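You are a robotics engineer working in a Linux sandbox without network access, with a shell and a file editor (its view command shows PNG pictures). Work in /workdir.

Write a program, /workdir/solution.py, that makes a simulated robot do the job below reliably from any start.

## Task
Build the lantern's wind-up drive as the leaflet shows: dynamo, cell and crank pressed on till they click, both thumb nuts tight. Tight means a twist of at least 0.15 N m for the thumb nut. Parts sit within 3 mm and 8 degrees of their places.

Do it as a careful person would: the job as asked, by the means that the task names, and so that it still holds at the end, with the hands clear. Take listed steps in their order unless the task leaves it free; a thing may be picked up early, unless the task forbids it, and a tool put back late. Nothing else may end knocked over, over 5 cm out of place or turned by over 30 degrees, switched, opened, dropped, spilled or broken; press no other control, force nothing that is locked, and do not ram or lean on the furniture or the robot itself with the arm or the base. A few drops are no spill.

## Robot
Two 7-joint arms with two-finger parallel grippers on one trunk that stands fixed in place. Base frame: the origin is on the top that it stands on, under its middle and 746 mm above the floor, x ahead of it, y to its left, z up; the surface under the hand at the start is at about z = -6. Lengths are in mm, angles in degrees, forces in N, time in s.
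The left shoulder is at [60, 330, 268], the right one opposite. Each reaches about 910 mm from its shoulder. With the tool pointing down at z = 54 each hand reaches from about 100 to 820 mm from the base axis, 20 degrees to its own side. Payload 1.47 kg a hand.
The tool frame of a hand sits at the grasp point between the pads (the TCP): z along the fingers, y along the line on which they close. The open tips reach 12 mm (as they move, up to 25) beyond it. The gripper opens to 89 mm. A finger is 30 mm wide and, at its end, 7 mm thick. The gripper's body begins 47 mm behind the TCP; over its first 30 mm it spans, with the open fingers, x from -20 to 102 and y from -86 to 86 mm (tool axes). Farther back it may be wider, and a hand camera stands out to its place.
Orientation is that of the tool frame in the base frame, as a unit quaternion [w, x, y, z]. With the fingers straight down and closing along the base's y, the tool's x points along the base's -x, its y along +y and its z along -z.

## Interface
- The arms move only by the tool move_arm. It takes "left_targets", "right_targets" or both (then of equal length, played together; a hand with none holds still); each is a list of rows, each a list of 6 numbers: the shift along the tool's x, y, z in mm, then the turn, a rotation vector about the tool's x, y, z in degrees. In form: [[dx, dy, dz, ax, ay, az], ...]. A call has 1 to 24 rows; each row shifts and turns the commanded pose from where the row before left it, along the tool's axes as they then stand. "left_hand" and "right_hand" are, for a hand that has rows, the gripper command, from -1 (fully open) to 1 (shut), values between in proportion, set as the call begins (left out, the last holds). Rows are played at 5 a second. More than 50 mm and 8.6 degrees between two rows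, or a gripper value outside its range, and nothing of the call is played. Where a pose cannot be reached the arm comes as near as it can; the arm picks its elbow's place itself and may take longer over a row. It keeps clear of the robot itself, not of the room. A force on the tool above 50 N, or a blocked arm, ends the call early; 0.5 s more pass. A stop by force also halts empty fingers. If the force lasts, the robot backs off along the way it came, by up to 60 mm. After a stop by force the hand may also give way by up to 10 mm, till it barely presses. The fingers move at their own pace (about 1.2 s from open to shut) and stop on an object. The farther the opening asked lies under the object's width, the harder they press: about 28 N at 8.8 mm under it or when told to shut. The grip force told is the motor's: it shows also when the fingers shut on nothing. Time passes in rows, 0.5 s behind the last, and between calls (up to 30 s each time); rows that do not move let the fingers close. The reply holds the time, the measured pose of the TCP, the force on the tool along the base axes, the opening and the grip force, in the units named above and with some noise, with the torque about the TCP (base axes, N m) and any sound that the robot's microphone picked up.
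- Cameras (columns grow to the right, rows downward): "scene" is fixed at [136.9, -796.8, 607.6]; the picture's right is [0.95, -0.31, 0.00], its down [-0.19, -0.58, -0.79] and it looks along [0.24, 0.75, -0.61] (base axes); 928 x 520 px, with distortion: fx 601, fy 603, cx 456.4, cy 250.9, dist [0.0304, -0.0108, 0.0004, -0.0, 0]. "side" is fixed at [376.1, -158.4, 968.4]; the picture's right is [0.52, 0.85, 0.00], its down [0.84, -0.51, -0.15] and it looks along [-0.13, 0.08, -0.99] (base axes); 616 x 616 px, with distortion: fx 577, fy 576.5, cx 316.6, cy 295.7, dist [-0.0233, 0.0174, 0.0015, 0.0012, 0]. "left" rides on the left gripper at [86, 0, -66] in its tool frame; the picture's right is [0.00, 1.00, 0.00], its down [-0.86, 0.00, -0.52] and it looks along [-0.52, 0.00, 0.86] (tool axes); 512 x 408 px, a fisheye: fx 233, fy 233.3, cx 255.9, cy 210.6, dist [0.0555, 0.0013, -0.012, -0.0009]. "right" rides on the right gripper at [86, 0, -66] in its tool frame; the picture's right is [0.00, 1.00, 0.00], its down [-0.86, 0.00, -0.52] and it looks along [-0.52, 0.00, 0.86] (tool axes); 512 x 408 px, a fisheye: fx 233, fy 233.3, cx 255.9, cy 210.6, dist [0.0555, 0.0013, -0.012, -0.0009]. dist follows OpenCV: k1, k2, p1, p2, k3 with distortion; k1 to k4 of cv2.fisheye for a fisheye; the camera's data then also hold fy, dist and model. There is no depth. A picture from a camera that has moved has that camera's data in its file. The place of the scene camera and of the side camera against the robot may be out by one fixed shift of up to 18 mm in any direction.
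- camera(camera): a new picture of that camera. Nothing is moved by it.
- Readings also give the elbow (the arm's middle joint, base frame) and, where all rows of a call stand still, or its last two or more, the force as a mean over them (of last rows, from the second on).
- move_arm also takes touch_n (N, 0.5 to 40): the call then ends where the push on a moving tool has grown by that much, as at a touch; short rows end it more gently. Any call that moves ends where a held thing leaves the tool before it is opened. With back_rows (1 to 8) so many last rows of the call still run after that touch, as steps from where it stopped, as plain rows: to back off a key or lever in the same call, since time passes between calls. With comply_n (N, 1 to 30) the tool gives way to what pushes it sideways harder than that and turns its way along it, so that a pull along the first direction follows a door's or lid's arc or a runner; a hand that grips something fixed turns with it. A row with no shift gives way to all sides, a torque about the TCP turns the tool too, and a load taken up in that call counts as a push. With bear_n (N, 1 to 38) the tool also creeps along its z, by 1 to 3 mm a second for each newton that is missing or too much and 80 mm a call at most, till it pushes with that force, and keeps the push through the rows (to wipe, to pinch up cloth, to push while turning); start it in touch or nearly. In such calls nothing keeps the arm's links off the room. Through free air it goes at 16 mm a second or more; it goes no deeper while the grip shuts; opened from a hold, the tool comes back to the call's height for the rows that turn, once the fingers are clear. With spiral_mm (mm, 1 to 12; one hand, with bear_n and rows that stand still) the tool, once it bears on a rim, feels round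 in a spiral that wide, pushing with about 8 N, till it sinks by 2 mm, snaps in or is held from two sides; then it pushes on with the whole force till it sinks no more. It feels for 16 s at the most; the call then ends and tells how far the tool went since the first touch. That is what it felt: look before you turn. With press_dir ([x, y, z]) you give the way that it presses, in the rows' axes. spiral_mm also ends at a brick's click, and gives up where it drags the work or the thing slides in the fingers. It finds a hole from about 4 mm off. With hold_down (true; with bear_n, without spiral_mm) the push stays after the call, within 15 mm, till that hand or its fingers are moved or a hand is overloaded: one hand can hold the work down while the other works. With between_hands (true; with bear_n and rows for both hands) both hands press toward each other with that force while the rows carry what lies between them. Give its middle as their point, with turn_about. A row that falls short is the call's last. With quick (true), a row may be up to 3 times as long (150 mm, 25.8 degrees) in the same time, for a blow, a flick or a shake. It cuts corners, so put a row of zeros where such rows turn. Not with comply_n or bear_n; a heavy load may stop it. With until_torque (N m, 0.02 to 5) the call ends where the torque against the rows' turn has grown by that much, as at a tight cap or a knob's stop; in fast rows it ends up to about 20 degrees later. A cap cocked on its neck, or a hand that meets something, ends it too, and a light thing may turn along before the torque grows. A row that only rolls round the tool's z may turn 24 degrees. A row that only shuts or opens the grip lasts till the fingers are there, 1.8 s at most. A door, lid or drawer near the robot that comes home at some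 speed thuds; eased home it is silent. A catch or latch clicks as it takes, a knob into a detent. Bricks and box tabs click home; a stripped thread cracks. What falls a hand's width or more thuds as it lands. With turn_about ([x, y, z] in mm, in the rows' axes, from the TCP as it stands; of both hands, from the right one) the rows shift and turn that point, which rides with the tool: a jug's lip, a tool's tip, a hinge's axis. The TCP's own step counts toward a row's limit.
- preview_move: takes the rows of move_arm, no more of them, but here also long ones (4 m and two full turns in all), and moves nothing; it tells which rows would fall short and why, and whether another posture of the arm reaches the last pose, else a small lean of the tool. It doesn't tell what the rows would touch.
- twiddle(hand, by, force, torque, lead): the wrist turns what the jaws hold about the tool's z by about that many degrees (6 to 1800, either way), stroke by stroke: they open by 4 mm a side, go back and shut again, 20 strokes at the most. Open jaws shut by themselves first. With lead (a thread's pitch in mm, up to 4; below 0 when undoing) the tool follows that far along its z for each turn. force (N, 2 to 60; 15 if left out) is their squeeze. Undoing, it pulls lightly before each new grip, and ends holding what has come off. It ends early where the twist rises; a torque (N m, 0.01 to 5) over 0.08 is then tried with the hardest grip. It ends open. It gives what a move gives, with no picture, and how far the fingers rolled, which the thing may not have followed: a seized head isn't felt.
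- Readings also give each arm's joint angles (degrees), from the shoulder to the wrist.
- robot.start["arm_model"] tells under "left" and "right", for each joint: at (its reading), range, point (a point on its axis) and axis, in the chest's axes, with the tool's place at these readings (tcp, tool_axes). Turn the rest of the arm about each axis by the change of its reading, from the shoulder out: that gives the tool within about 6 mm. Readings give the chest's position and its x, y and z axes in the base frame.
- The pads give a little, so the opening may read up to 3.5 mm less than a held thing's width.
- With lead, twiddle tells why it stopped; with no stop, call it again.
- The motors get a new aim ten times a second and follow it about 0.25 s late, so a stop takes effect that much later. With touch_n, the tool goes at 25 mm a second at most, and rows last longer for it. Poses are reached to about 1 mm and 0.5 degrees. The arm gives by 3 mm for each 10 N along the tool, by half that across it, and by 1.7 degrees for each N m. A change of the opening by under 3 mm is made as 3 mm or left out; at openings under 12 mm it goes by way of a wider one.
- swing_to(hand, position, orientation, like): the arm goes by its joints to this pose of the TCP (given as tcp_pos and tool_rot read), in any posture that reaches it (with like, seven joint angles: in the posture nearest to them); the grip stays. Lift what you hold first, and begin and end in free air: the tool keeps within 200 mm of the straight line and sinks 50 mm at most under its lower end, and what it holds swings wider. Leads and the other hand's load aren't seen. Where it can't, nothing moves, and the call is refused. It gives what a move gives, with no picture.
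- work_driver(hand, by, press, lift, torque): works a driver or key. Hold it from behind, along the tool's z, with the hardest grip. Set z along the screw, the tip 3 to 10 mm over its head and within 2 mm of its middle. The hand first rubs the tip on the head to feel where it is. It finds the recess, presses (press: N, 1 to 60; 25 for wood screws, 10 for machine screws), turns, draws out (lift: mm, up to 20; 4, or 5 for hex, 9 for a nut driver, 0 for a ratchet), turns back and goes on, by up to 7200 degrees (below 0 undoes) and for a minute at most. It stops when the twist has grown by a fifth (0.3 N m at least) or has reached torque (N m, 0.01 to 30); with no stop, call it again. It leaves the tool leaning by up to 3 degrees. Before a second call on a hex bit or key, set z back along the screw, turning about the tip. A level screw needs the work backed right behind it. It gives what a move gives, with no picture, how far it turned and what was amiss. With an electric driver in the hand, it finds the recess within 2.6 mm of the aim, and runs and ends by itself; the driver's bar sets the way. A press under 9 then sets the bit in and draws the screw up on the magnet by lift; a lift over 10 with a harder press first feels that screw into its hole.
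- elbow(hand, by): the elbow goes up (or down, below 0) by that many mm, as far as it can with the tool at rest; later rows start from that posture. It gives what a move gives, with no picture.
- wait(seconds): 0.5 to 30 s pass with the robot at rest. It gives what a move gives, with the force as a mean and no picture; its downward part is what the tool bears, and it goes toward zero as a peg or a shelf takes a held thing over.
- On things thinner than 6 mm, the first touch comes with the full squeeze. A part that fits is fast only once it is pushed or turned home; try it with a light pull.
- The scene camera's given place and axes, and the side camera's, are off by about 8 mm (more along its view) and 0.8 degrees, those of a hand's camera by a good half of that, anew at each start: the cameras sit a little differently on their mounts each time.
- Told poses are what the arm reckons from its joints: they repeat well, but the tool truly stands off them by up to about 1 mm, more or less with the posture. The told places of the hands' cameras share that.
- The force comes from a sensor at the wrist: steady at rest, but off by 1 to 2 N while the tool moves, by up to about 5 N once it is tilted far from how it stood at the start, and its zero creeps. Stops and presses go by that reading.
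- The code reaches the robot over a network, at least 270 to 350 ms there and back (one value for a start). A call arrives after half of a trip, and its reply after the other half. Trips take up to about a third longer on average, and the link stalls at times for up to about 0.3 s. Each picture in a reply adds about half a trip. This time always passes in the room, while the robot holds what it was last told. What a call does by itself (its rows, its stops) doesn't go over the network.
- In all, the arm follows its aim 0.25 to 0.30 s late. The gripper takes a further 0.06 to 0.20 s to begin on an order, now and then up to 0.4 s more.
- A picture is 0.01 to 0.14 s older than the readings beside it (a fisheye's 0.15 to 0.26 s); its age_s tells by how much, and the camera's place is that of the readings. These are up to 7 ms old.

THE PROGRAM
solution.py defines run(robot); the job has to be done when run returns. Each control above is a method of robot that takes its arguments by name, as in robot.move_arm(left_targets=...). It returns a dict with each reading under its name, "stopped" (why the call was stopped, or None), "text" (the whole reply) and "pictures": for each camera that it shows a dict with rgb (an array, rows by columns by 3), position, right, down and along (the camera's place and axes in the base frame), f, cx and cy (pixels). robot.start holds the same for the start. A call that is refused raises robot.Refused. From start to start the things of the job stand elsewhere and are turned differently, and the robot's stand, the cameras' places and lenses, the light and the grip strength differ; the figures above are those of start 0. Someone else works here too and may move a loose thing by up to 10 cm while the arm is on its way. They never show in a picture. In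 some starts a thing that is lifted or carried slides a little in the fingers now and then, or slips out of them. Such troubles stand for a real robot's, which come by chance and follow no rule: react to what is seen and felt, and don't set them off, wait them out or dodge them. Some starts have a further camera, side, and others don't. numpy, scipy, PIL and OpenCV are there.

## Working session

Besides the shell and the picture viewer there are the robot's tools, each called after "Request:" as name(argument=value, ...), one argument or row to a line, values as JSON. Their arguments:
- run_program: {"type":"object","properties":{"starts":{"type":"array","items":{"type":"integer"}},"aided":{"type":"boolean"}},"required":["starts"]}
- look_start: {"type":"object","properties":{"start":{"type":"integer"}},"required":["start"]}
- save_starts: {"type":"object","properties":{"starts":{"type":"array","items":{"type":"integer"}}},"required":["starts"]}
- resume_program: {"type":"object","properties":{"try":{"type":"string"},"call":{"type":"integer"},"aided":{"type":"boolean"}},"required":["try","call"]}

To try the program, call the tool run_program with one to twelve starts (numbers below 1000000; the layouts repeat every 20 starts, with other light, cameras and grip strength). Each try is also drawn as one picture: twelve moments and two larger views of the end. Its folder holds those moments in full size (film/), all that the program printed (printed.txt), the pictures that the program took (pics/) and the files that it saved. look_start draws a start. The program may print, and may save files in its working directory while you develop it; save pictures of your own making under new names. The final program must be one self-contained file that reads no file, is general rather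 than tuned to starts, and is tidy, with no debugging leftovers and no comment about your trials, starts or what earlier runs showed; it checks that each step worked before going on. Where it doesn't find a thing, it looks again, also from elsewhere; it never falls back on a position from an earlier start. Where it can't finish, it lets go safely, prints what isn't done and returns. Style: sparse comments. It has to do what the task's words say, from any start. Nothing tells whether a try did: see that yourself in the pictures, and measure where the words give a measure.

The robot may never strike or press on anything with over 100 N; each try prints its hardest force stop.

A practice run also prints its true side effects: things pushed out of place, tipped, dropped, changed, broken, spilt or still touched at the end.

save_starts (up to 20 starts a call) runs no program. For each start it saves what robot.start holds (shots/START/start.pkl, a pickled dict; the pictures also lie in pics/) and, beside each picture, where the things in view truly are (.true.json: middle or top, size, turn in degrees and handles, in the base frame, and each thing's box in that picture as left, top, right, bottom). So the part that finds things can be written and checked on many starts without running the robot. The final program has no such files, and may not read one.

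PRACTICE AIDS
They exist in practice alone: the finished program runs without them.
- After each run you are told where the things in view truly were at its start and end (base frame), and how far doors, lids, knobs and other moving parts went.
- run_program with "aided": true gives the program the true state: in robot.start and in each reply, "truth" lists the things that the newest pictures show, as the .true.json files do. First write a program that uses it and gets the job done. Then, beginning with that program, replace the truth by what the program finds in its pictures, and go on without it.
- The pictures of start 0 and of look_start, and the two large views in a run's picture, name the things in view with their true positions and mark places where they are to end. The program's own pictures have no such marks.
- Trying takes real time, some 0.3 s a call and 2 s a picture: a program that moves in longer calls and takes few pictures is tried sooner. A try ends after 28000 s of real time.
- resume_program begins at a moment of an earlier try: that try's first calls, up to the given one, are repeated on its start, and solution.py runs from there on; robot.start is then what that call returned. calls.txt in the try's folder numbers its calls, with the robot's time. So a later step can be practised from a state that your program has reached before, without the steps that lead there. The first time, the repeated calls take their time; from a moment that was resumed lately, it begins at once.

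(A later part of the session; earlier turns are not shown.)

```bash
cd /workdir && cat src/g_scene.py src/h_grasp.py
```

```text
# ---------------------------------------------------------------- what stands where

LOOSE = (YELLOW, BLUE, WHITE, CELL, NUT, NUT, DYNAMO, CRANK)
STATIONS = ((80, 60), (250, 40), (250, -140), (80, -190))
FAR_STATIONS = ((380, -50), (330, 170), (220, -260), (0, -270), (0, -80))
FRAME_POINTS, HOLDER_POINTS = FRAME.surface(3.0), HOLDERS.surface(4.0)


class Thing:
    def __init__(self, kind, pose):
        self.kind, self.pose, self.seat = kind, pose, None

    @property
    def centre(self):
        return apply(self.pose, self.kind.middle)

    @property
    def tilt(self):
        return angle(self.pose[:3, 2], Z)


def convincing(kind):
    return {DYNAMO: 0.2, CRANK: 0.25, CELL: 0.35}.get(kind, 0.42)


class Scene(Mover):
    def __init__(self, robot):
        super().__init__(robot)
        self.cameras = {name: Camera(robot.start["pictures"][name]) for name in HANDS}
        self.frame = self.board = None
        self.things, self.levels = [], {}
        feet = [arm.shoulder for arm in self.arms.values()]
        self.body = Shape([(x, y, 66, -20, 400) for x, y, _ in feet] + [(0, 0, 52, -20, 90), (0, 0, 62, -20, 8)],
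                          [(x - 90, x + 82, y - 82, y + 82, -20, 8) for x, y, _ in feet])
        self.body_points = Shape(boxes=self.body.boxes).surface(6.0)

    def solids(self, but=None):
        fixed = [(FRAME, self.frame), (HOLDERS, self.board), (LEAFLET, self.board @ LEAFLET_PLACE), (self.body, np.eye(4))]
        return fixed + [(thing.kind.shape, thing.pose) for thing in self.things if thing is not but]

    def space(self, but=None):
        points = [apply(thing.pose, thing.kind.points) for thing in self.things if thing is not but]
        fixed = [apply(self.frame, FRAME_POINTS), apply(self.board, HOLDER_POINTS), self.body_points]
        return Space(self.board, np.vstack(points + fixed))

    def set_frame(self, frame):
        for thing in self.things:
            if thing.seat:
                thing.pose = frame @ inv(self.frame) @ thing.pose
        self.frame = frame

    def use(self, arm):
        """Take heights as this arm reckons them."""
        lift = shift(0, 0, self.levels[arm.name] - self.board[2, 3])
        self.frame, self.board = lift @ self.frame, lift @ self.board
        for thing in self.things:
            thing.pose = lift @ thing.pose

    def arms_for(self, point):
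        def bother(arm):
            far = norm(point[:2] - arm.shoulder[:2])
            return far + 5 * max(230 - far, 0) + 0.2 * norm(arm.pose[:3, 3] - point)
        return sorted(self.arms.values(), key=bother)

    def snap(self, arm):
        pic = self.robot.camera(camera=arm.name)["pictures"][arm.name]
        self.robot.keep(self, arm, pic)  #dbg
        return View(pic, self.cameras[arm.name], arm.pose, arm.opening)

    def look(self, arm, point, size, views=(), wanted=None, at=None):
        self.go_see(arm, point, size, self.space(), [view.eye for view in views], self.solids(at), wanted)
        return self.snap(arm)

    def frame_in(self, view, guesses=()):
        solids = [(thing.kind.shape, inv(self.frame) @ thing.pose) for thing in self.things if thing.seat]
        for guess in (*spot_frame(view), *guesses):
            mounted = [(shape, guess @ T) for shape, T in solids]
            frame = fit_frame(view, guess, mounted, (8, 6, 4, 3, 2, 1.5), lift=10)
            if edge_score(view, FRAME, frame, mounted)[1] > 0.27:
                return frame
        return None

    def overviews(self):
        for arm in self.arms.values():
            yield View(self.robot.start["pictures"][arm.name], self.cameras[arm.name], arm.pose, arm.opening)
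        open_air = Space(shift(2000, 0, 100), np.zeros((0, 3)))
        for x, y in itertools.product((330, 470), (0, -200, 200)):
            arm = self.arms["left" if y > 0 else "right"]
            with contextlib.suppress(NoWay):
                self.go(arm, shift(x, y, 310) @ DOWN, open_air)
            yield self.snap(arm)

    def find_frame(self):
        for view in self.overviews():
            self.frame = self.board = self.frame_in(view)
            if self.frame is not None:
                return
        raise Trouble("the frame is not to be seen")

    def side_of(self, arm):
        return 1 if arm.name == "right" else -1

    def calibrate(self, arm):
        """Circle the frame to learn how the camera sits on the hand."""
        side, views = self.side_of(arm), []
        for far, yaw, lean, ahead in ((320, 10, 0, 22), (190, 10, -20, 25), (170, 10, 20, 15), (190, 90, 0, 20),
                                      (190, 150, 0, 25)):
            T = turn(Z, heading(self.frame[:, 1]) - side * yaw) @ turn(Y, lean) @ DOWN
            eye = apply(self.frame, [0, 0, 30]) - (T @ turn(Y, -ahead))[:3, 2] * far
            with contextlib.suppress(NoWay):
                self.go(arm, placed(T, eye) @ shift(-CAMERA_AT), self.space())
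                views.append(self.snap(arm))
        guess = next((frame for frame in map(self.frame_in, views) if frame is not None), None)
        if guess is None or len(views) < 3:
            raise Trouble(f"the {arm.name} camera cannot be checked against the frame")
        self.frame = calibrate(views, guess)
        self.levels[arm.name] = self.frame[2, 3]
        balance(views[0], self.frame)
        self.robot.note('calib', arm.name, self.frame[:3, 3], heading(self.frame[:, 0]), views[0].camera.fix[:3, 3], [edge_score(v, FRAME, self.frame)[1] for v in views])  #dbg

    def feel_level(self, arm):
        """Touch the frame's floor: it fixes the camera's height better than pictures do."""
        spot = apply(self.frame, [10, -31, FLOOR + tip_reach(0)])
        T = shift(spot) @ turn(Z, heading(self.frame[:, 1]) + self.side_of(arm) * 90) @ DOWN
        arm.grip(0)
        self.go(arm, shift(0, 0, 8) @ T, self.space())
        touched = arm.follow([shift(0, 0, -4) @ T], 0.6, touch_n=3)
        arm.rest()
        error = arm.pose[2, 3] - spot[2]
        self.robot.note('level', arm.name, touched is not None, error)  #dbg
        arm.rise(40)
        if touched and abs(error) < 3.5:
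            camera = self.cameras[arm.name]
            camera.fix = shift(-error * TOOL_Z_IN_CAMERA) @ camera.fix
            self.levels[arm.name] += error

    def settle_board(self, views):
        guess = placed(self.board, [*self.board[:2, 3], self.frame[2, 3]])
        x = fit_edges(views, BOARD, lambda x: [slid(guess, x)] * len(views), [10, 10, 0.01, 2], (8, 6, 4, 3, 2),
                      self.solids(), step=6.0)
        x = fit_edges(views, HOLDERS, lambda y: [slid(guess, x + y)] * len(views), [2, 2, 0.01, 0.3], (4, 3, 2, 1.5)) + x
        return slid(guess, x)

    def survey(self):
        self.find_frame()
        rests = [(AXLE, shift(x, y, 0)) for x, y in BUSHES] + [(PLATE, shift(PLATE_REST))]
        views = []
        for arm in self.arms.values():
            self.things = [Thing(kind, self.board @ T) for kind, T in rests]
            self.calibrate(arm)
            if norm(self.frame[:2, 3] - self.board[:2, 3]) < 18:
                self.board = self.frame
            self.board = placed(self.board, [*self.board[:2, 3], self.frame[2, 3]])
            for x, y in STATIONS:
                with contextlib.suppress(NoWay):
                    views.append(self.look(arm, apply(self.board, [self.side_of(arm) * x, y, 0]), 90))
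            self.feel_level(arm)
            self.use(arm)
        self.robot.note('board', (inv(self.board) @ self.settle_board(views))[:3, 3])  #dbg
        self.board = self.settle_board(views)
        self.things = [Thing(kind, self.board @ T) for kind, T in rests]
        self.identify(views)

    def missing(self):
        kinds = list(LOOSE)
        for thing in self.things:
            if thing.kind in kinds:
                kinds.remove(thing.kind)
        return kinds

    def identify(self, views):
        spotter, space = Spotter(views, self.solids(), self.board), self.space()
        for kind in self.missing():
            best = (0.6 * convincing(kind), None)
            for place in itertools.islice(spotter.places(kind), 5):
                near = telling_views(views, place, self.solids())
                if len(near) > 1:
                    best = max(best, match_part(near, kind, place, self.solids(), space, 15.0), key=lambda m: m[0])
                if best[0] > convincing(kind):
                    break
            self.robot.note('identify', kind.name, best[0], best[1] is not None and (apply(best[1], kind.middle), angle(best[1][:3, 2], Z)))  #dbg
            if best[1] is not None:
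                self.things.append(Thing(kind, self.rested(kind, best[1])))
                spotter.hide(kind.shape, best[1])

    def search(self, kind, near):
        """Look about, from near outwards, until a loose part of the kind shows."""
        places = apply(self.board, [(side * x, y, 0) for x, y in STATIONS + FAR_STATIONS for side in (-1, 1)])
        near, views = np.array([*near[:2], self.board[2, 3]]), []
        for place in [near, near, near, *sorted(places, key=lambda place: norm(place - near))]:
            arm = self.arms_for(place)[0]
            self.use(arm)
            with contextlib.suppress(NoWay):
                self.open_to(arm, FULL_OPEN)
                views.append(self.look(arm, place, 80, views[-2:]))
                if len(views) % 3 == 0:
                    self.identify(views[-9:])
            if kind not in self.missing():
                return
        raise Trouble(f"no {kind.name} is to be seen")

    def open_to(self, arm, opening):
        if abs(arm.opening - opening) < 1.5:
            return
        space, sweep = self.space(), np.linspace(arm.opening, opening, 7)
        arm.rise(next((up for up in range(0, 120, 10) if min(space.hand_gap(shift(0, 0, up) @ arm.pose, *sweep)) > 5), 120))
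        arm.grip(opening)

    def rested(self, kind, T):
        """The pose with what is left of a tilt taken out, if no step of the ground could cause it."""
        centre = apply(T, kind.middle)
        if kind in (NUT, AXLE, PLATE) and T[2, 2] < 0:
            T = T @ about(kind.middle, turn(X, 180))
        axis = T[:3, 2]
        if angle(axis, Z) < (1.5 if kind in (AXLE, PLATE) else 150 / kind.radius):
            T = about(centre, align(axis, Z)) @ T
            low = self.space().height(apply(T, kind.points)).min()
            return shift(0, 0, -0.6 * low * (abs(low) < 2.5)) @ T
        if kind.round and abs(angle(axis, Z) - 90) < min(280 / kind.height, 10):
            return about(centre, align(axis, axis * [1, 1, 0])) @ T
        return T

    def inspect(self, arm, thing):
        """Fix a loose part's pose from close by; forget the part if it is not there."""
        kind, views = thing.kind, []
        level = unit(thing.pose[:3, 2] * [1, 1, 0])
        self.use(arm)
        self.open_to(arm, max(arm.opening, 30))
        for wanted in (level, None, -level) if kind is CELL and 45 < thing.tilt < 135 else (None,) * 3:
            views.append(self.look(arm, thing.centre, min(kind.radius, 45), views, wanted, thing))
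        solids = self.solids(thing)
        if kind.colour == "steel":
            T = fit_part(views, kind, thing.pose, solids, (3, 3, 1, 1, 1, 3), (6, 4, 3, 2, 1.5))
            score, least = np.mean([edge_score(view, kind.shape, T, solids)[1] for view in views]), 0.2
        else:
            (score, T), least = match_part(views, kind, thing.centre, solids, self.space(thing)), convincing(kind)
        self.robot.note('inspect', kind.name, score, apply(T, kind.middle), angle(T[:3, 2], Z), apply(T, kind.middle) - thing.centre, self.space().height(apply(T, kind.points)).min())  #dbg
        if score < least:
            self.things.remove(thing)
            raise Trouble(f"the {kind.name} is not where it was")
        thing.pose = self.rested(kind, capped(views, T) if kind is CELL else T)

    def track_frame(self, view):
        solids = [(thing.kind.shape, thing.pose) for thing in self.things]
        frame = fit_frame(view, self.frame, solids, lift=0.01)
        self.robot.note('frame', *edge_score(view, FRAME, frame, solids), (inv(self.frame) @ frame)[:2, 3], heading((inv(self.frame) @ frame)[:, 0]))  #dbg
        if edge_score(view, FRAME, frame, solids)[1] < 0.22:
            raise Trouble("the frame has moved")
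        self.set_frame(frame)

    def refind_frame(self, arm):
        views = []
        self.use(arm)
        for _ in range(4):
            views.append(self.look(arm, self.frame[:3, 3], 80, views))
            frame = self.frame_in(views[-1], [self.frame])
            if frame is not None:
                self.set_frame(placed(frame, [*frame[:2, 3], self.frame[2, 3]]))
                return self.track_frame(views[-1])
        raise Trouble("the frame is not to be seen")


# ---------------------------------------------------------------- grasps

class Grasp:
    """A tool pose in a part's axes, with the place between the pads that it closes on."""

    def __init__(self, cost, tool, point, width):
        self.cost, self.tool, self.point, self.width = cost, tool, np.array(point, float), width
        self.lean = angle(tool[:3, 2], -Z)


class Stance:
    """How an arm stands over a tool pose: posture, finger opening and the height it comes down from."""

    def __init__(self, cost, tool, joints, opening, rise):
        self.cost, self.tool, self.joints, self.opening, self.rise = cost, tool, joints, opening, rise
        self.hover = shift(0, 0, rise) @ tool


class Plan:
    """A pick, and stances at the part's seat (direct) or at a free spot to set it down."""

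    def __init__(self, arm, grasp, pick, places, direct, extra=0.0):
        def bother(place):
            return place.cost + np.abs(place.joints - pick.joints).max() / 250

        self.arm, self.grasp, self.pick, self.places, self.direct = arm, grasp, pick, sorted(places, key=bother), direct
        self.cost = grasp.cost + pick.cost + bother(self.places[0]) + extra


def cheapest_first(options):
    return sorted(filter(None, options), key=lambda option: option.cost)


def top_grasps(thing):
    """Grasps across an upright part; a leaning hand takes it with the low corner of its pads."""
    kind = thing.kind
    level = heading(thing.pose[2, :3]) if kind.round and thing.tilt > 1 else 0
    for yaw, lean, higher in itertools.product(range(0, 360, 15 if kind.round else 180), range(-30, 31, 10), (0, 1.2, 2.6)):
        aside = np.clip(0.5 * lean, -8, 8)
        height = kind.tips + higher + (15 - abs(aside)) * np.sin(np.radians(abs(lean)))
        tool = shift(0, 0, height) @ turn(Z, level + yaw) @ DOWN @ turn(Y, lean) @ shift(aside, 0, -tip_reach(kind.width))
        slope = abs((thing.pose @ tool)[2, 1])
        yield Grasp(12 * slope + higher + abs(lean) / 10 + bool(lean), tool, Z * min(height + 4, kind.height), kind.width)


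def slanted_grasps(thing, space):
    """Grasps with the pads upright and the hand leaning about them, each as deep as the ground allows."""
    kind, pose = thing.kind, thing.pose
    if kind is CRANK:
        holds = [(X, [16.5, 0, kind.waist], 53), (Z, [0, 0, 7.7], 15.5), (Y, [0, 0, 9], 20)]
    elif kind is PLATE:
        holds = [(Y, kind.middle, 30), (Z, kind.middle, 5)]
    else:
        yaws = heading(pose[2, :3]) + np.arange(0, 180, 45 if abs(pose[2, 2]) > 0.9 else 180)
        holds = [(turn(Z, yaw)[:3, 1], [0, 0, kind.waist], kind.width) for yaw in yaws] + [(Z, kind.middle, kind.height)]
    for (axis, point, width), sign in itertools.product(holds, (1, -1)):
        y = sign * pose[:3, :3] @ axis
        if abs(y[2]) > 0.55:
            continue
        R = np.eye(4)
        x = unit(np.cross(Z, y))
        R[:3, :3] = np.stack([x, y, np.cross(x, y)], 1)
        pads = Shape(boxes=finger_boxes(width)[:2] + finger_boxes(width + 8)[:2]).surface(8.0)
        for lean, aside in itertools.product((0, -20, 20, -33, 33, -45, 45, -57, 57, -66, 66), range(-10, 11, 2)):
            tool = placed(R @ turn(Y, lean), apply(pose, point)) @ shift(-aside, 0, -tip_reach(width))
            depths = np.arange(1.5, 12.1, 0.5)
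            depths = depths[space.height(apply(tool, pads + depths[:, None, None] * Z)).min(1) > 1.2]
            if len(depths):
                cost = 10 * abs(y[2]) + 12 / min(depths[-1], 15 - abs(aside)) + (lean / 60) ** 4 - 1
                yield Grasp(cost, inv(pose) @ tool @ shift(0, 0, depths[-1]), point, width)


def stand_ups(thing, grasp):
    """Attitudes in which the grasp can let go of the part over the origin: (cost, pose)."""
    kind, tool = thing.kind, thing.pose @ grasp.tool
    y = unit(tool[:3, 1] * [1, 1, 0])
    level = placed(align(tool[:3, 1], y) @ thing.pose, 0)
    tilt = heading([level[2, 2], np.cross(Z, level[:3, 2]) @ y])
    if abs(grasp.tool[2, 1]) > 0.5:
        ways = [(20.0, align(level[:3, 0], level[:3, 0] * [1, 1, 0]) @ level if not kind.round else level)]
    else:
        topple = np.degrees(np.arctan2(kind.width, kind.height))
        lefts = [(0, 0.0), (0.3 * topple, 50 / topple), (0.6 * topple, 130 / topple), (0.9 * topple, 12.0)]
        ways = [(cost, turn(y, sign * left - tilt) @ level) for left, cost in lefts + [(90, 20.0)] * (abs(tilt) > 60)
                for sign in (1, -1) if left <= abs(tilt) + 10 and (sign * tilt >= 0 or abs(tilt) > 150)]
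    corners = hand_shape(int(grasp.width), int(grasp.width) + 10).corners
    for cost, T in ways:
        T = shift(*-apply(T, kind.middle)[:2], -apply(T, kind.points)[:, 2].min()) @ T
        lean = angle((T @ grasp.tool)[:3, 2], -Z)
        fall = max(1.6 - apply(T @ grasp.tool, corners)[:, 2].min(), 0)
        if lean < 72 and fall < 9:
            yield cost + 0.5 * fall + (lean / 60) ** 4, shift(0, 0, fall) @ T


class Planner(Scene):
    def __init__(self, robot):
        super().__init__(robot)
        self.tried = []

    def stance(self, arm, T, width, space, slacks, rise):
        for slack in slacks:
            gaps = [space.hand_gap(T, width, width + slack)]
            if min(gaps[0]) > 0.85:
                gaps += [space.hand_gap(shift(0, 0, up) @ T, width, width + slack) for up in np.linspace(0, rise, 4)[1:]]
            if np.min(gaps) > 0.85:
                strain, joints = self.posture(arm, [shift(0, 0, rise) @ T, T], space)
                cost = strain + 0.4 * (slacks[0] - slack) + 0.4 * max(6 - min(gaps)[0], 0)
                return None if joints is None else Stance(cost, T, joints, width + slack, rise)
        return None

    def pick_stance(self, arm, thing, grasp, space):
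        T = thing.pose @ grasp.tool
        low = apply(T, hand_shape(int(grasp.width)).corners)[:, 2].min()
        rise = apply(thing.pose, thing.kind.points)[:, 2].max() - low + 12
        stance = self.stance(arm, T, grasp.width, space, (14, 9, 5), rise)
        if stance:
            stance.cost += 3 * sum(norm(T[:3, 3] - old[:3, 3]) < 15 and norm(rotvec(inv(old) @ T)) < 35 for old in self.tried)
        return stance

    def seat_stances(self, arm, seat, grasp, space):
        home, kind = self.frame @ seat.pose, seat.kind
        rise = next(up for up in np.arange(seat.depth + 9, 400, 2)
                    if all(space.gap(kind.shape, kind.points, shift(0, 0, z) @ home)[0] > 0.9 for z in (up - 8, up)))
        return cheapest_first(self.stance(arm, home @ turn(Z, yaw) @ grasp.tool, grasp.width, space, (9, 6), rise)
                              for yaw in range(0, 360, 15 if kind.round else 360))

    def direct_plans(self, arm, thing, seat):
        kind, space, plans, places = thing.kind, self.space(thing), [], {}
        grasps = top_grasps(thing) if thing.tilt < 33 else slanted_grasps(thing, space) if kind in (AXLE, PLATE) else ()
        for grasp in cheapest_first(grasps):
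            if len(plans) > 5 and grasp.cost + 0.5 > min(plan.cost - plan.places[0].cost for plan in plans):
                break
            pick = grasp.lean < (1 if kind is NUT else 60) and self.pick_stance(arm, thing, grasp, space)
            alike = tuple(grasp.tool[2].round(2)) if kind.round else grasp
            if pick and alike not in places:
                places[alike] = self.seat_stances(arm, seat, grasp, space)
            if pick and places[alike]:
                plans.append(Plan(arm, grasp, pick, places[alike], True))
        return plans

    def free_spots(self, thing, space):
        spots = apply(self.board, list(itertools.product(range(-215, 216, 43), range(-160, 81, 40), [0])))
        room = np.array([norm(space.points[:, :2] - spot[:2]).min() for spot in spots]) - thing.kind.radius
        cost = np.maximum(45 - room, 0) / 10 + norm(spots - thing.centre) / 400 + np.maximum(290 - spots[:, 0], 0) / 50
        return [(cost[i], spots[i]) for i in np.argsort(cost)[:8] if room[i] > 8]

    def regrasp_plans(self, arm, thing):
        """Ways to stand the part up on a free spot of the board."""
        space, plans, picks, tried = self.space(thing), [], {}, 0
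        spots = self.free_spots(thing, space)
        grasps = [*(top_grasps(thing) if thing.tilt < 33 else ()), *(slanted_grasps(thing, space) if thing.tilt > 5 else ())]
        ways = [(grasp.cost + cost, grasp, T) for grasp in grasps for cost, T in stand_ups(thing, grasp)
                if thing.kind is not AXLE or abs(T[2, 2]) < 0.01]
        for cost, grasp, T in sorted(ways, key=lambda way: way[0]):
            bar = sorted([plan.cost for plan in plans] + [np.inf] * 3)[2]
            if cost + 1.5 > bar or tried > 16:
                break
            if grasp not in picks:
                picks[grasp] = self.pick_stance(arm, thing, grasp, space)
            if not picks[grasp] or cost + picks[grasp].cost + 1.5 > bar:
                continue
            tried, places = tried + 1, []
            for far, spot in spots:
                if len(places) > 2 and far + 1 > min(place.cost for place in places):
                    break
                for place in cheapest_first(
                        self.stance(arm, shift(spot) @ turn(Z, yaw) @ T @ grasp.tool, grasp.width, space, (10,),
                                    thing.kind.height + 15) for yaw in range(0, 360, 30)):
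                    place.cost += far
                    places.append(place)
            if places:
                plans.append(Plan(arm, grasp, picks[grasp], places, False, cost - grasp.cost + 4))
        return plans

    def plans(self, thing, seat, arms):
        """Ways to bring the part nearer to its seat, the best first; the first arm is preferred."""
        plans = []
        for direct, (rank, arm) in itertools.product((True, False), enumerate(arms)):
            if not plans or plans[0].cost > (2 if direct else 7) + 2 * rank:
                self.use(arm)
                for plan in self.direct_plans(arm, thing, seat) if direct else self.regrasp_plans(arm, thing):
                    plan.cost += 1.5 * rank
                    plans = cheapest_first(plans + [plan])
        return plans
```

```bash
cd /workdir && cat src/i_job.py dbg.py dev.py
```

```text
# ---------------------------------------------------------------- the job

PITCH = 1.0
TIGHT, AMPLY_TIGHT = 0.165, 0.2
ATTEMPTS = 10


class Load:
    """A thing in a hand: its pose in tool axes, the opening on it, and the stance it was picked in."""

    def __init__(self, thing, held, width, origin):
        self.thing, self.held, self.width, self.origin = thing, held, width, origin


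class Job(Planner):
    def __init__(self, robot):
        super().__init__(robot)
        self.arm, self.last_seen, self.done = self.arms["right"], None, []

    def offset(self, seat, T):
        return inv(self.frame @ seat.pose) @ T

    def take_stance(self, arm, stances, space):
        for stance in stances[:8]:
            with contextlib.suppress(NoWay):
                self.go(arm, stance.hover, space, stance.joints, [stance.tool])
                return stance
        raise NoWay(f"no free way for the {arm.name} arm")

    def pick(self, thing, plan):
        arm, kind, grasp = plan.arm, thing.kind, plan.grasp
        self.tried.append(plan.pick.tool)
        self.use(arm)
        self.open_to(arm, plan.pick.opening)
        self.take_stance(arm, [plan.pick], self.space())
        self.arm, view, solids = arm, self.snap(arm), self.solids(thing)
        pose = fit_part([view], kind, thing.pose, solids, (0.5, 0.5, 0.01, 0.01, 0.01, 0.3), (3, 2, 1.5))
        count, score = edge_score(view, kind.shape, pose, solids, kind.rough)
        self.robot.note('plan', thing.kind.name, arm.name, plan.direct, [plan.grasp.cost, plan.pick.cost, plan.places[0].cost], 'lean', angle(plan.pick.tool[:3, 2], -Z), angle(plan.places[0].tool[:3, 2], -Z), 'left', angle((plan.places[0].tool @ inv(grasp.tool))[:3, 2], Z))  #dbg
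        self.robot.note('pregrasp', kind.name, count, score, pose[:3, 3] - thing.pose[:3, 3])  #dbg
        if count > 25 and score < 0.15:
            raise Trouble(f"the {kind.name} has moved")
        if count > 25:
            thing.pose = pose
        T = thing.pose @ grasp.tool
        arm.steer(shift(0, 0, plan.pick.rise - 8) @ T, touch_n=5) or arm.steer(T, touch_n=5)
        if not arm.is_at(T, 1.8):
            raise Trouble(f"something is in the way at the {kind.name}")
        arm.grip(0)
        if abs(arm.opening - grasp.width) > 3.5:
            arm.grip(plan.pick.opening)
            raise Trouble(f"the fingers missed the {kind.name}")
        held = inv(arm.pose) @ thing.pose
        point = apply(held, grasp.point)
        held = shift(0, -point[1], 0) @ about(point, align((held @ grasp.tool)[:3, 1], Y)) @ held
        arm.load = Load(thing, held, arm.opening, Stance(0, arm.pose, plan.pick.joints, plan.pick.opening, plan.pick.rise))
        self.snap(arm)  #dbg

    def release(self, arm, stance):
        load, arm.load = arm.load, None
        load.thing.pose = arm.pose @ load.held
        arm.grip(stance.opening)
        arm.rise(stance.rise + 15)

    def set_down(self, arm, stances):
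        stance = self.take_stance(arm, stances, self.space(arm.load.thing))
        arm.steer(shift(0, 0, 8) @ stance.tool, touch_n=4) or arm.steer(stance.tool, 1.2, touch_n=4)
        self.release(arm, stance)

    def insert(self, arm, seat, goal, rise):
        def tool(up):
            return shift(0, 0, up) @ self.frame @ goal @ inv(arm.load.held)

        def left():
            return self.offset(seat, arm.pose @ arm.load.held)[2, 3]

        def where(tag):  #dbg
            self.robot.note(tag, self.offset(seat, arm.pose @ arm.load.held)[:3, 3], rotvec(arm.pose @ inv(tool(0))))  #dbg

        entered = 2.5 if seat.kind is PLATE else seat.depth - 2.2
        for up, step in ((rise - 2, 5), (seat.depth + 4.5, 2), (seat.depth + 2, 2), (seat.depth - 3.2, 1)):
            if arm.steer(tool(up), step, touch_n=3.5):
                break
        where('entry')  #dbg
        for feel in ({}, {"spiral_mm": 2}, {"spiral_mm": 4}, None):
            if 1 < left() < seat.depth - 2.2 and seat.kind is not NUT:
                arm.rise(-left() - 1, 4.0, touch_n=5)
                where('down')  #dbg
            if left() < (1.5 if feel == {} and seat.depth > 12 else entered):
                return
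            if feel is not None:
                arm.push(8, **feel)
                where(f'push {feel}')  #dbg
        raise Trouble(f"the {seat.kind.name} does not find its place")

    def mount(self, arm, seat, plan):
        thing = arm.load.thing
        stance = self.take_stance(arm, plan.places, self.space(thing))
        goal = seat.pose @ turn(Z, heading(self.offset(seat, stance.tool @ inv(plan.grasp.tool))[:, 0]))
        arm.rest()
        view = self.snap(arm)
        arm.load.held = fit_held(view, thing.kind, arm.load.held)
        thing.pose = view.tool @ arm.load.held
        self.track_frame(view)
        self.sounds.clear()
        self.insert(arm, seat, goal, stance.rise)
        if thing.kind is NUT:
            self.screw(arm, 300)
        self.release(arm, stance)
        thing.seat = seat
        thing.pose = shift(0, 0, max(self.offset(seat, thing.pose)[2, 3], 0) * (seat.depth < 12)) @ self.frame @ goal
        self.check(arm, thing)

    def check(self, arm, thing):
        """Look at a part on its seat from above; returns how high over the seat it stands."""
        kind, view = thing.kind, self.snap(arm)
        self.track_frame(view)
        solids = self.solids(thing)
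        thing.pose = fit_part([view], kind, thing.pose, solids, (0.1, 0.1, 2, 0.1, 0.1, 3), (4, 3, 2, 1.5))
        self.robot.note('seated', kind.name, edge_score(view, kind.shape, thing.pose, solids, kind.rough), self.offset(thing.seat, thing.pose)[:3, 3], heading(self.offset(thing.seat, thing.pose)[:, 0]))  #dbg
        if edge_score(view, kind.shape, thing.pose, solids, kind.rough)[1] < 0.15:
            thing.seat = None
            raise Trouble(f"the {kind.name} does not sit in its place")
        return self.offset(thing.seat, thing.pose)[2, 3]

    def stand_over(self, arm, point, opening):
        """Bring the upright finger tips 8 mm over the point; returns the pose with them at it."""
        self.open_to(arm, opening)
        for yaw in (0, 60, -60, 120, -120):
            T = shift(point + tip_reach(opening) * Z) @ turn(Z, heading(-arm.pose[:, 0]) + yaw) @ DOWN
            strain, q = self.posture(arm, [shift(0, 0, 8) @ T], self.space())
            if strain < 5 and abs(q[6]) < (120 if opening else 170):
                with contextlib.suppress(NoWay):
                    self.go(arm, shift(0, 0, 8) @ T, self.space(), q, [T])
                    return T
        raise NoWay(f"no free way for the {arm.name} arm")

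    def clicked(self):
        return [sound for sound in self.sounds if sound in ("snap", "click", "pop")][-1:] in (["snap"], ["click"])

    def press_home(self, arm, thing):
        T = self.stand_over(arm, apply(self.frame @ thing.seat.pose, thing.kind.crown * Z), 0)
        arm.steer(shift(0, 0, -2) @ T, 1.5, touch_n=3)
        for force in (16, 27, 38, 38):
            arm.push(force)
            self.robot.note('press', force, arm.pose[2, 3] - T[2, 3], self.sounds)  #dbg
            if self.clicked():
                break
        arm.rise(35)
        self.open_to(arm, 45)
        if self.check(arm, thing) > 3 or not self.clicked():
            raise Trouble(f"the {thing.kind.name} has not clicked home")

    def screw(self, arm, degrees):
        reply = arm.call("twiddle", hand=arm.name, by=degrees, force=15 if degrees > 0 else 40,
                         torque=0.06 if degrees > 0 else 0.4, lead=PITCH * float(np.sign(degrees)))
        arm.aim = arm.pose
        return reply["stopped"]

    def wring(self, arm):
        """Roll the hard-gripped nut a little at a time; returns the twist that it withstood."""
        arm.rest()
        free, twists = arm.read("wrist_torque")[2], [0.0]
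        arm.grip(0)
        while len(twists) < 8 and sorted(twists)[-2:][0] < AMPLY_TIGHT:
            arm.play([[0, 0, 0, 0, 0, 1.2]] * 3 + [STILL] * 3)
            twists.append(arm.read("wrist_torque")[2] - free)
        self.robot.note('twists', free, twists)  #dbg
        arm.grip(NUT.width + 10)
        arm.aim = arm.pose
        return sorted(twists)[-2]

    def tighten(self, arm, thing):
        def straddle():
            arm.steer(self.stand_over(arm, apply(thing.pose, NUT.tips * Z), NUT.width + 10), 2.0, touch_n=4)

        def look():
            arm.rise(35)
            return self.check(arm, thing)

        straddle()
        top = arm.pose[2, 3]
        for _ in range(5):
            if self.screw(arm, 900) or self.offset(thing.seat, arm.pose)[2, 3] < tip_reach(NUT.width) + 1:
                break
        thing.pose = shift(0, 0, -min(top - arm.pose[2, 3], self.offset(thing.seat, thing.pose)[2, 3])) @ thing.pose
        left = look()
        straddle()
        twist = self.wring(arm)
        if left > 3 and twist > TIGHT:
            self.screw(arm, -400)
        if look() > 3 or twist < TIGHT:
            raise Trouble("a thumb nut is not tight")

    def loose(self, kind):
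        things = [thing for thing in self.things if thing.kind is kind and not thing.seat]
        return min(things, key=lambda thing: thing.tilt // 10) if things else None

    def advance(self, seat, attempt):
        """Bring a loose part onto the seat, or into a better position for that."""
        if not self.loose(seat.kind):
            self.search(seat.kind, self.last_seen)
        thing = self.loose(seat.kind)
        self.last_seen = thing.centre
        arms = self.arms_for(thing.centre)
        self.arm = next((plan.arm for plan in self.plans(thing, seat, arms)), arms[attempt % 2])
        try:
            self.inspect(self.arm, thing)
        except NoWay:
            self.arm = self.other(self.arm)
            self.inspect(self.arm, thing)
        x, y, z = self.offset(seat, thing.pose)[:3, 3]
        if np.hypot(x, y) < 2.5 and z < (3 if seat.depth > 12 else seat.depth - 1.5) and thing.tilt < 5:
            thing.seat = seat
            return
        for plan in self.plans(thing, seat, [self.arm, self.other(self.arm)])[:8]:
            try:
                self.pick(thing, plan)
            except NoWay:
                self.robot.note('noway', plan.arm.name, plan.cost)  #dbg
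                continue
            return self.mount(plan.arm, seat, plan) if plan.direct else self.set_down(plan.arm, plan.places)
        raise Trouble(f"no way to take hold of the {thing.kind.name}")

    def empty_hand(self, arm):
        """Put back what the hand still holds, and lift it into free air."""
        load = arm.load
        if load:
            with contextlib.suppress(Trouble):
                arm.rest()
                self.back_off(arm, self.space(load.thing))
                self.set_down(arm, [load.origin])
        if arm.load:
            arm.load, self.last_seen = None, apply(arm.pose @ load.held, load.thing.kind.middle)
            self.things.remove(load.thing)
            if arm.opening > 0.6 * load.width:
                arm.rise(-arm.pose[2, 3], 4.0, touch_n=4)
                arm.grip(load.width + 10)
        self.back_off(arm, self.space())

    def fit(self, seat):
        self.tried = []
        for attempt in range(ATTEMPTS):
            try:
                if not any(thing.seat is seat for thing in self.things):
                    self.advance(seat, attempt)
                for thing in (thing for thing in self.things if thing.seat is seat):
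                    if seat.clicks:
                        self.press_home(self.arm, thing)
                    if seat.kind is NUT:
                        self.tighten(self.arm, thing)
                    return self.done.append(seat)
            except Trouble as trouble:
                self.robot.note('TROUBLE', trouble)  #dbg
                print(f"Trying again: {trouble}")
                self.empty_hand(self.arm)
                with contextlib.suppress(Trouble):
                    self.open_to(self.arm, FULL_OPEN)
                    self.refind_frame(self.arm)
        raise Trouble(f"the {seat.kind.name} could not be fitted")

    def build(self):
        self.survey()
        self.last_seen = self.frame[:3, 3]
        for seat in SEATS:
            self.fit(seat)

    def stand_clear(self):
        for arm in (self.arm, self.other(self.arm)) if self.frame is not None else ():
            with contextlib.suppress(Trouble):
                self.empty_hand(arm)
                self.park(arm, self.space())


def run(robot):
    robot = Spy(robot)  #dbg
    job = Job(robot)
    try:
        job.build()
        print("Done: the drive is built, its three press fits have clicked and both nuts are tight.")
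    except Trouble as trouble:
        left = ", ".join(seat.kind.name for seat in SEATS if seat not in job.done)
        print(f"Stopped because {trouble}. Not fitted: {left}.")
    finally:
        job.stand_clear()
        robot.close()  #dbg


import pickle, sys, time
class Spy:
    def __init__(s, robot, quiet=False):
        s.r = robot; s.start = robot.start; s.Refused = robot.Refused; s.n = 0; s.log = open('log.txt', 'w'); s.last = dict(robot.start)
    def __getattr__(s, name):
        def f(**a):
            s.n += 1
            try:
                r = getattr(s.r, name)(**a)
            except s.r.Refused as e:
                print(s.n, name, 'REFUSED', e, {k: np.round(v, 1).tolist() for k, v in a.items() if k in ('position', 'like')}, file=s.log, flush=True); raise
            s.last.update(r)
            h = a.get('hand') or ('left' if 'left_targets' in a else 'right' if 'right_targets' in a else getattr(s, 'h', 'right') if 'h' in s.__dict__ else 'right')
            s.h = h
            opts = {k: (np.round(np.sum(v, 0), 1).tolist() if 'targets' in k else round(v, 2) if isinstance(v, float) else v) for k, v in a.items() if k not in ('position', 'like', 'orientation', 'hand', 'press_dir')}
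            extra = [l for l in r['text'].split('\n') if not l.startswith(('left_', 'right_', 'chest', 'clock', 'left joints', 'right joints'))]
            st = f"t{r['clock']} p{r[h + '_tcp_pos']} F{r[h + '_ft_force']} M{r[h + '_wrist_torque']} o{r[h + '_opening']} g{r[h + '_finger_force']}" if h + '_tcp_pos' in r else ''
            if name == 'elbow' or 'reach' in r['text'] and name != 'preview_move': st += f" q{np.round(r[h + '_joint angles']).astype(int).tolist()}"
            print(s.n, h[0], name, str(opts).replace("'", '').replace(' ', ''), st.replace(', ', ','), ' | '.join(extra).replace('the force on the tool changed by as much as was asked', 'TOUCH').split('; the commanded pose now lies')[0] + (' HEARD ' + str(r['heard']) if r.get('heard') else ''), file=s.log, flush=True)
            return r
        return f
    def note(s, *a):
        def fmt(x):
            if isinstance(x, (float, np.floating)): return f'{x:.2f}'
            if isinstance(x, (list, tuple, np.ndarray)): return '[' + ','.join(map(fmt, x)) + ']'
            return str(x)
        print('##', f'@{s.n}', *map(fmt, a), file=s.log, flush=True)
    def keep(s, job, arm, pic):
        st = dict(n=s.n, hand=arm.name, pic=pic, tool=arm.pose, opening=arm.opening, fix=job.cameras[arm.name].fix, tint=job.cameras[arm.name].board_tint,
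                  frame=job.frame, board=job.board, things=[(t.kind.name, t.pose, SEATS.index(t.seat) if t.seat else None) for t in job.things],
                  load=arm.load and (arm.load.thing.kind.name, arm.load.held), truth=s.last.get('truth'), by=sys._getframe(2).f_code.co_name + '_' + sys._getframe(3).f_code.co_name)
        pickle.dump(st, open(f'k{s.n:04d}.pkl', 'wb'))
    def close(s):
        print('calls', s.n, 'cpu', round(time.process_time()), 'clock', s.last['clock'])

_run = run
def run(robot):
    import traceback
    try: _run(robot)
    except Exception as e:
        open('log.txt', 'a').write('## CRASH ' + traceback.format_exc()); print('CRASH', repr(e))
import pickle,glob,time,sys,os
for _f in sorted(glob.glob('/workdir/src/[a-z]_*.py')):
    exec(compile(open(_f).read(),_f,'exec'))
from vis import save,tile,look_at
RUNS=['005_start0','005_start2','005_start14','006_start4','006_start9','006_start13','006_start17','006_start18','006_start19']
def tool_of(r,h):
    T=shift(r[h+'_tcp_pos']); T[:3,:3]=Rot.from_quat(np.roll(r[h+'_tool_rot'],-1)).as_matrix(); return T
def load(run):
    cams={};out=[]
    for f in sorted(glob.glob(f'/workdir/runs/{run}/snap*.pkl')):
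        d=pickle.load(open(f,'rb')); p,r=d[:2]; w=os.path.basename(f)[:-4].split('_'); h='left' if 'left' in w else 'right'
        cams.setdefault(h,Camera(p))
        v=View(p,cams[h],tool_of(r,h),r[h+'_opening']); v.hand=h; v.tag=w[-1]; v.n=int(w[0][4:]); v.pic=p; v.r=r
        v.truth,v.c=d[2:] if len(d)>2 else (None,None)
        out.append(v)
    return out
def overlay(v,shape,T,px=300,solids=(),zoom=1.25,step=1.5):
    P,_=shape.edges(apply(inv(T),v.eye),step); al=v.project(apply(T,P))
    _,uv,_=v.outline(shape,T,step,solids)
    c=(al.min(0)+al.max(0))/2; k=px/(np.ptp(al,axis=0).max()*zoom)
    A=np.array([[-k,0,px/2+k*c[0]],[0,-k,px/2+k*c[1]]]);im=cv2.warpAffine((255*(np.clip(v.img,0,255)/255)**0.75).astype(np.uint8),A,(px,px),flags=cv2.INTER_CUBIC)
    for q in uv@A[:,:2].T+A[:,2]:
        q=np.round(q).astype(int)
        if px>=300: cv2.circle(im,tuple(q),1,(0,255,255),-1)
        elif 0<=q.min() and q.max()<px: im[q[1],q[0]]=(0,255,255)
    return im
np.set_printoptions(precision=2,suppress=True,linewidth=170)
def loadcal(run):
    vs=load(run); cf=f'/tmp/cal_{run}.pkl'
    if not os.path.exists(cf):
        o={}
        for h in HANDS:
            sv=[v for v in vs if v.hand==h and v.tag=='survey']; fv=[v for v in vs if v.hand==h and v.tag=='frame']
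            F=calibrate(sv+fv,fit_frame(sv[1],next(spot_frame(sv[1])),reaches=(8,6,4,3,2,1.5),lift=10)); o[h]=(F,sv[0].camera.fix)
        pickle.dump(o,open(cf,'wb'))
    o=pickle.load(open(cf,'rb'))
    for v in vs: v.F,v.camera.fix=o[v.hand]
    for h in HANDS:
        v=[v for v in vs if v.hand==h][1]; balance(v,v.F)
    return vs
TAGS=dict(yellow=YELLOW,blue=BLUE,white=WHITE,dynamo=DYNAMO,cell=CELL,nut=NUT,crank=CRANK)
def groups(tags=TAGS,runs=RUNS):
    for r in runs:
        vs=[v for v in loadcal(r) if not (r=='005_start14' and v.n>=32)]
        for k,g in itertools.groupby([v for v in vs if v.tag in tags],lambda v:(v.tag,tuple(v.c))):
            yield r,k[0],list(g)
class Fake:
    Refused=Exception
    def __init__(s,n): s.start=pickle.load(open(f'/workdir/shots/{n}/start.pkl','rb'))
    def note(s,*a): print('##',*[np.round(x,2) if isinstance(x,(float,np.ndarray)) else x for x in a])
KINDS={k.name:k for k in (YELLOW,BLUE,WHITE,DYNAMO,CELL,NUT,CRANK,AXLE,PLATE)}
def kept(pat,by=''):
    for f in sorted(glob.glob(f'/workdir/runs/{pat}.pkl')):
        d=pickle.load(open(f,'rb'))
        if by not in d['by']: continue
        c=Camera(d['pic']); c.fix=d['fix']; c.board_tint=d['tint']
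        v=View(d['pic'],c,d['tool'],d['opening']); v.d=d; v.f=f[14:-4]
        yield v
def put(arm,T,q=None,op=None):
    q=arm.chain.posture(T) if q is None else arm.chain.solve(T,q)
    arm.readings.update({arm.name+'_tcp_pos':T[:3,3],arm.name+'_tool_rot':np.roll(Rot.from_matrix(T[:3,:3]).as_quat(),1),arm.name+'_joint angles':q}); arm.aim=T
    if op is not None: arm.readings[arm.name+'_opening']=op
def job_at(v):
    j=Job(Fake(int(v.f.split('start')[1].split('/')[0])%20)); d=v.d
    j.frame,j.board=d['frame'],d['board']; j.levels={h:j.board[2,3] for h in HANDS}
    for k,T,s in d['things']:
        t=Thing(KINDS[k],T); t.seat=None if s is None else SEATS[s]; j.things.append(t)
    put(j.arms[d['hand']],d['tool'],op=d['opening'])
    return j
```

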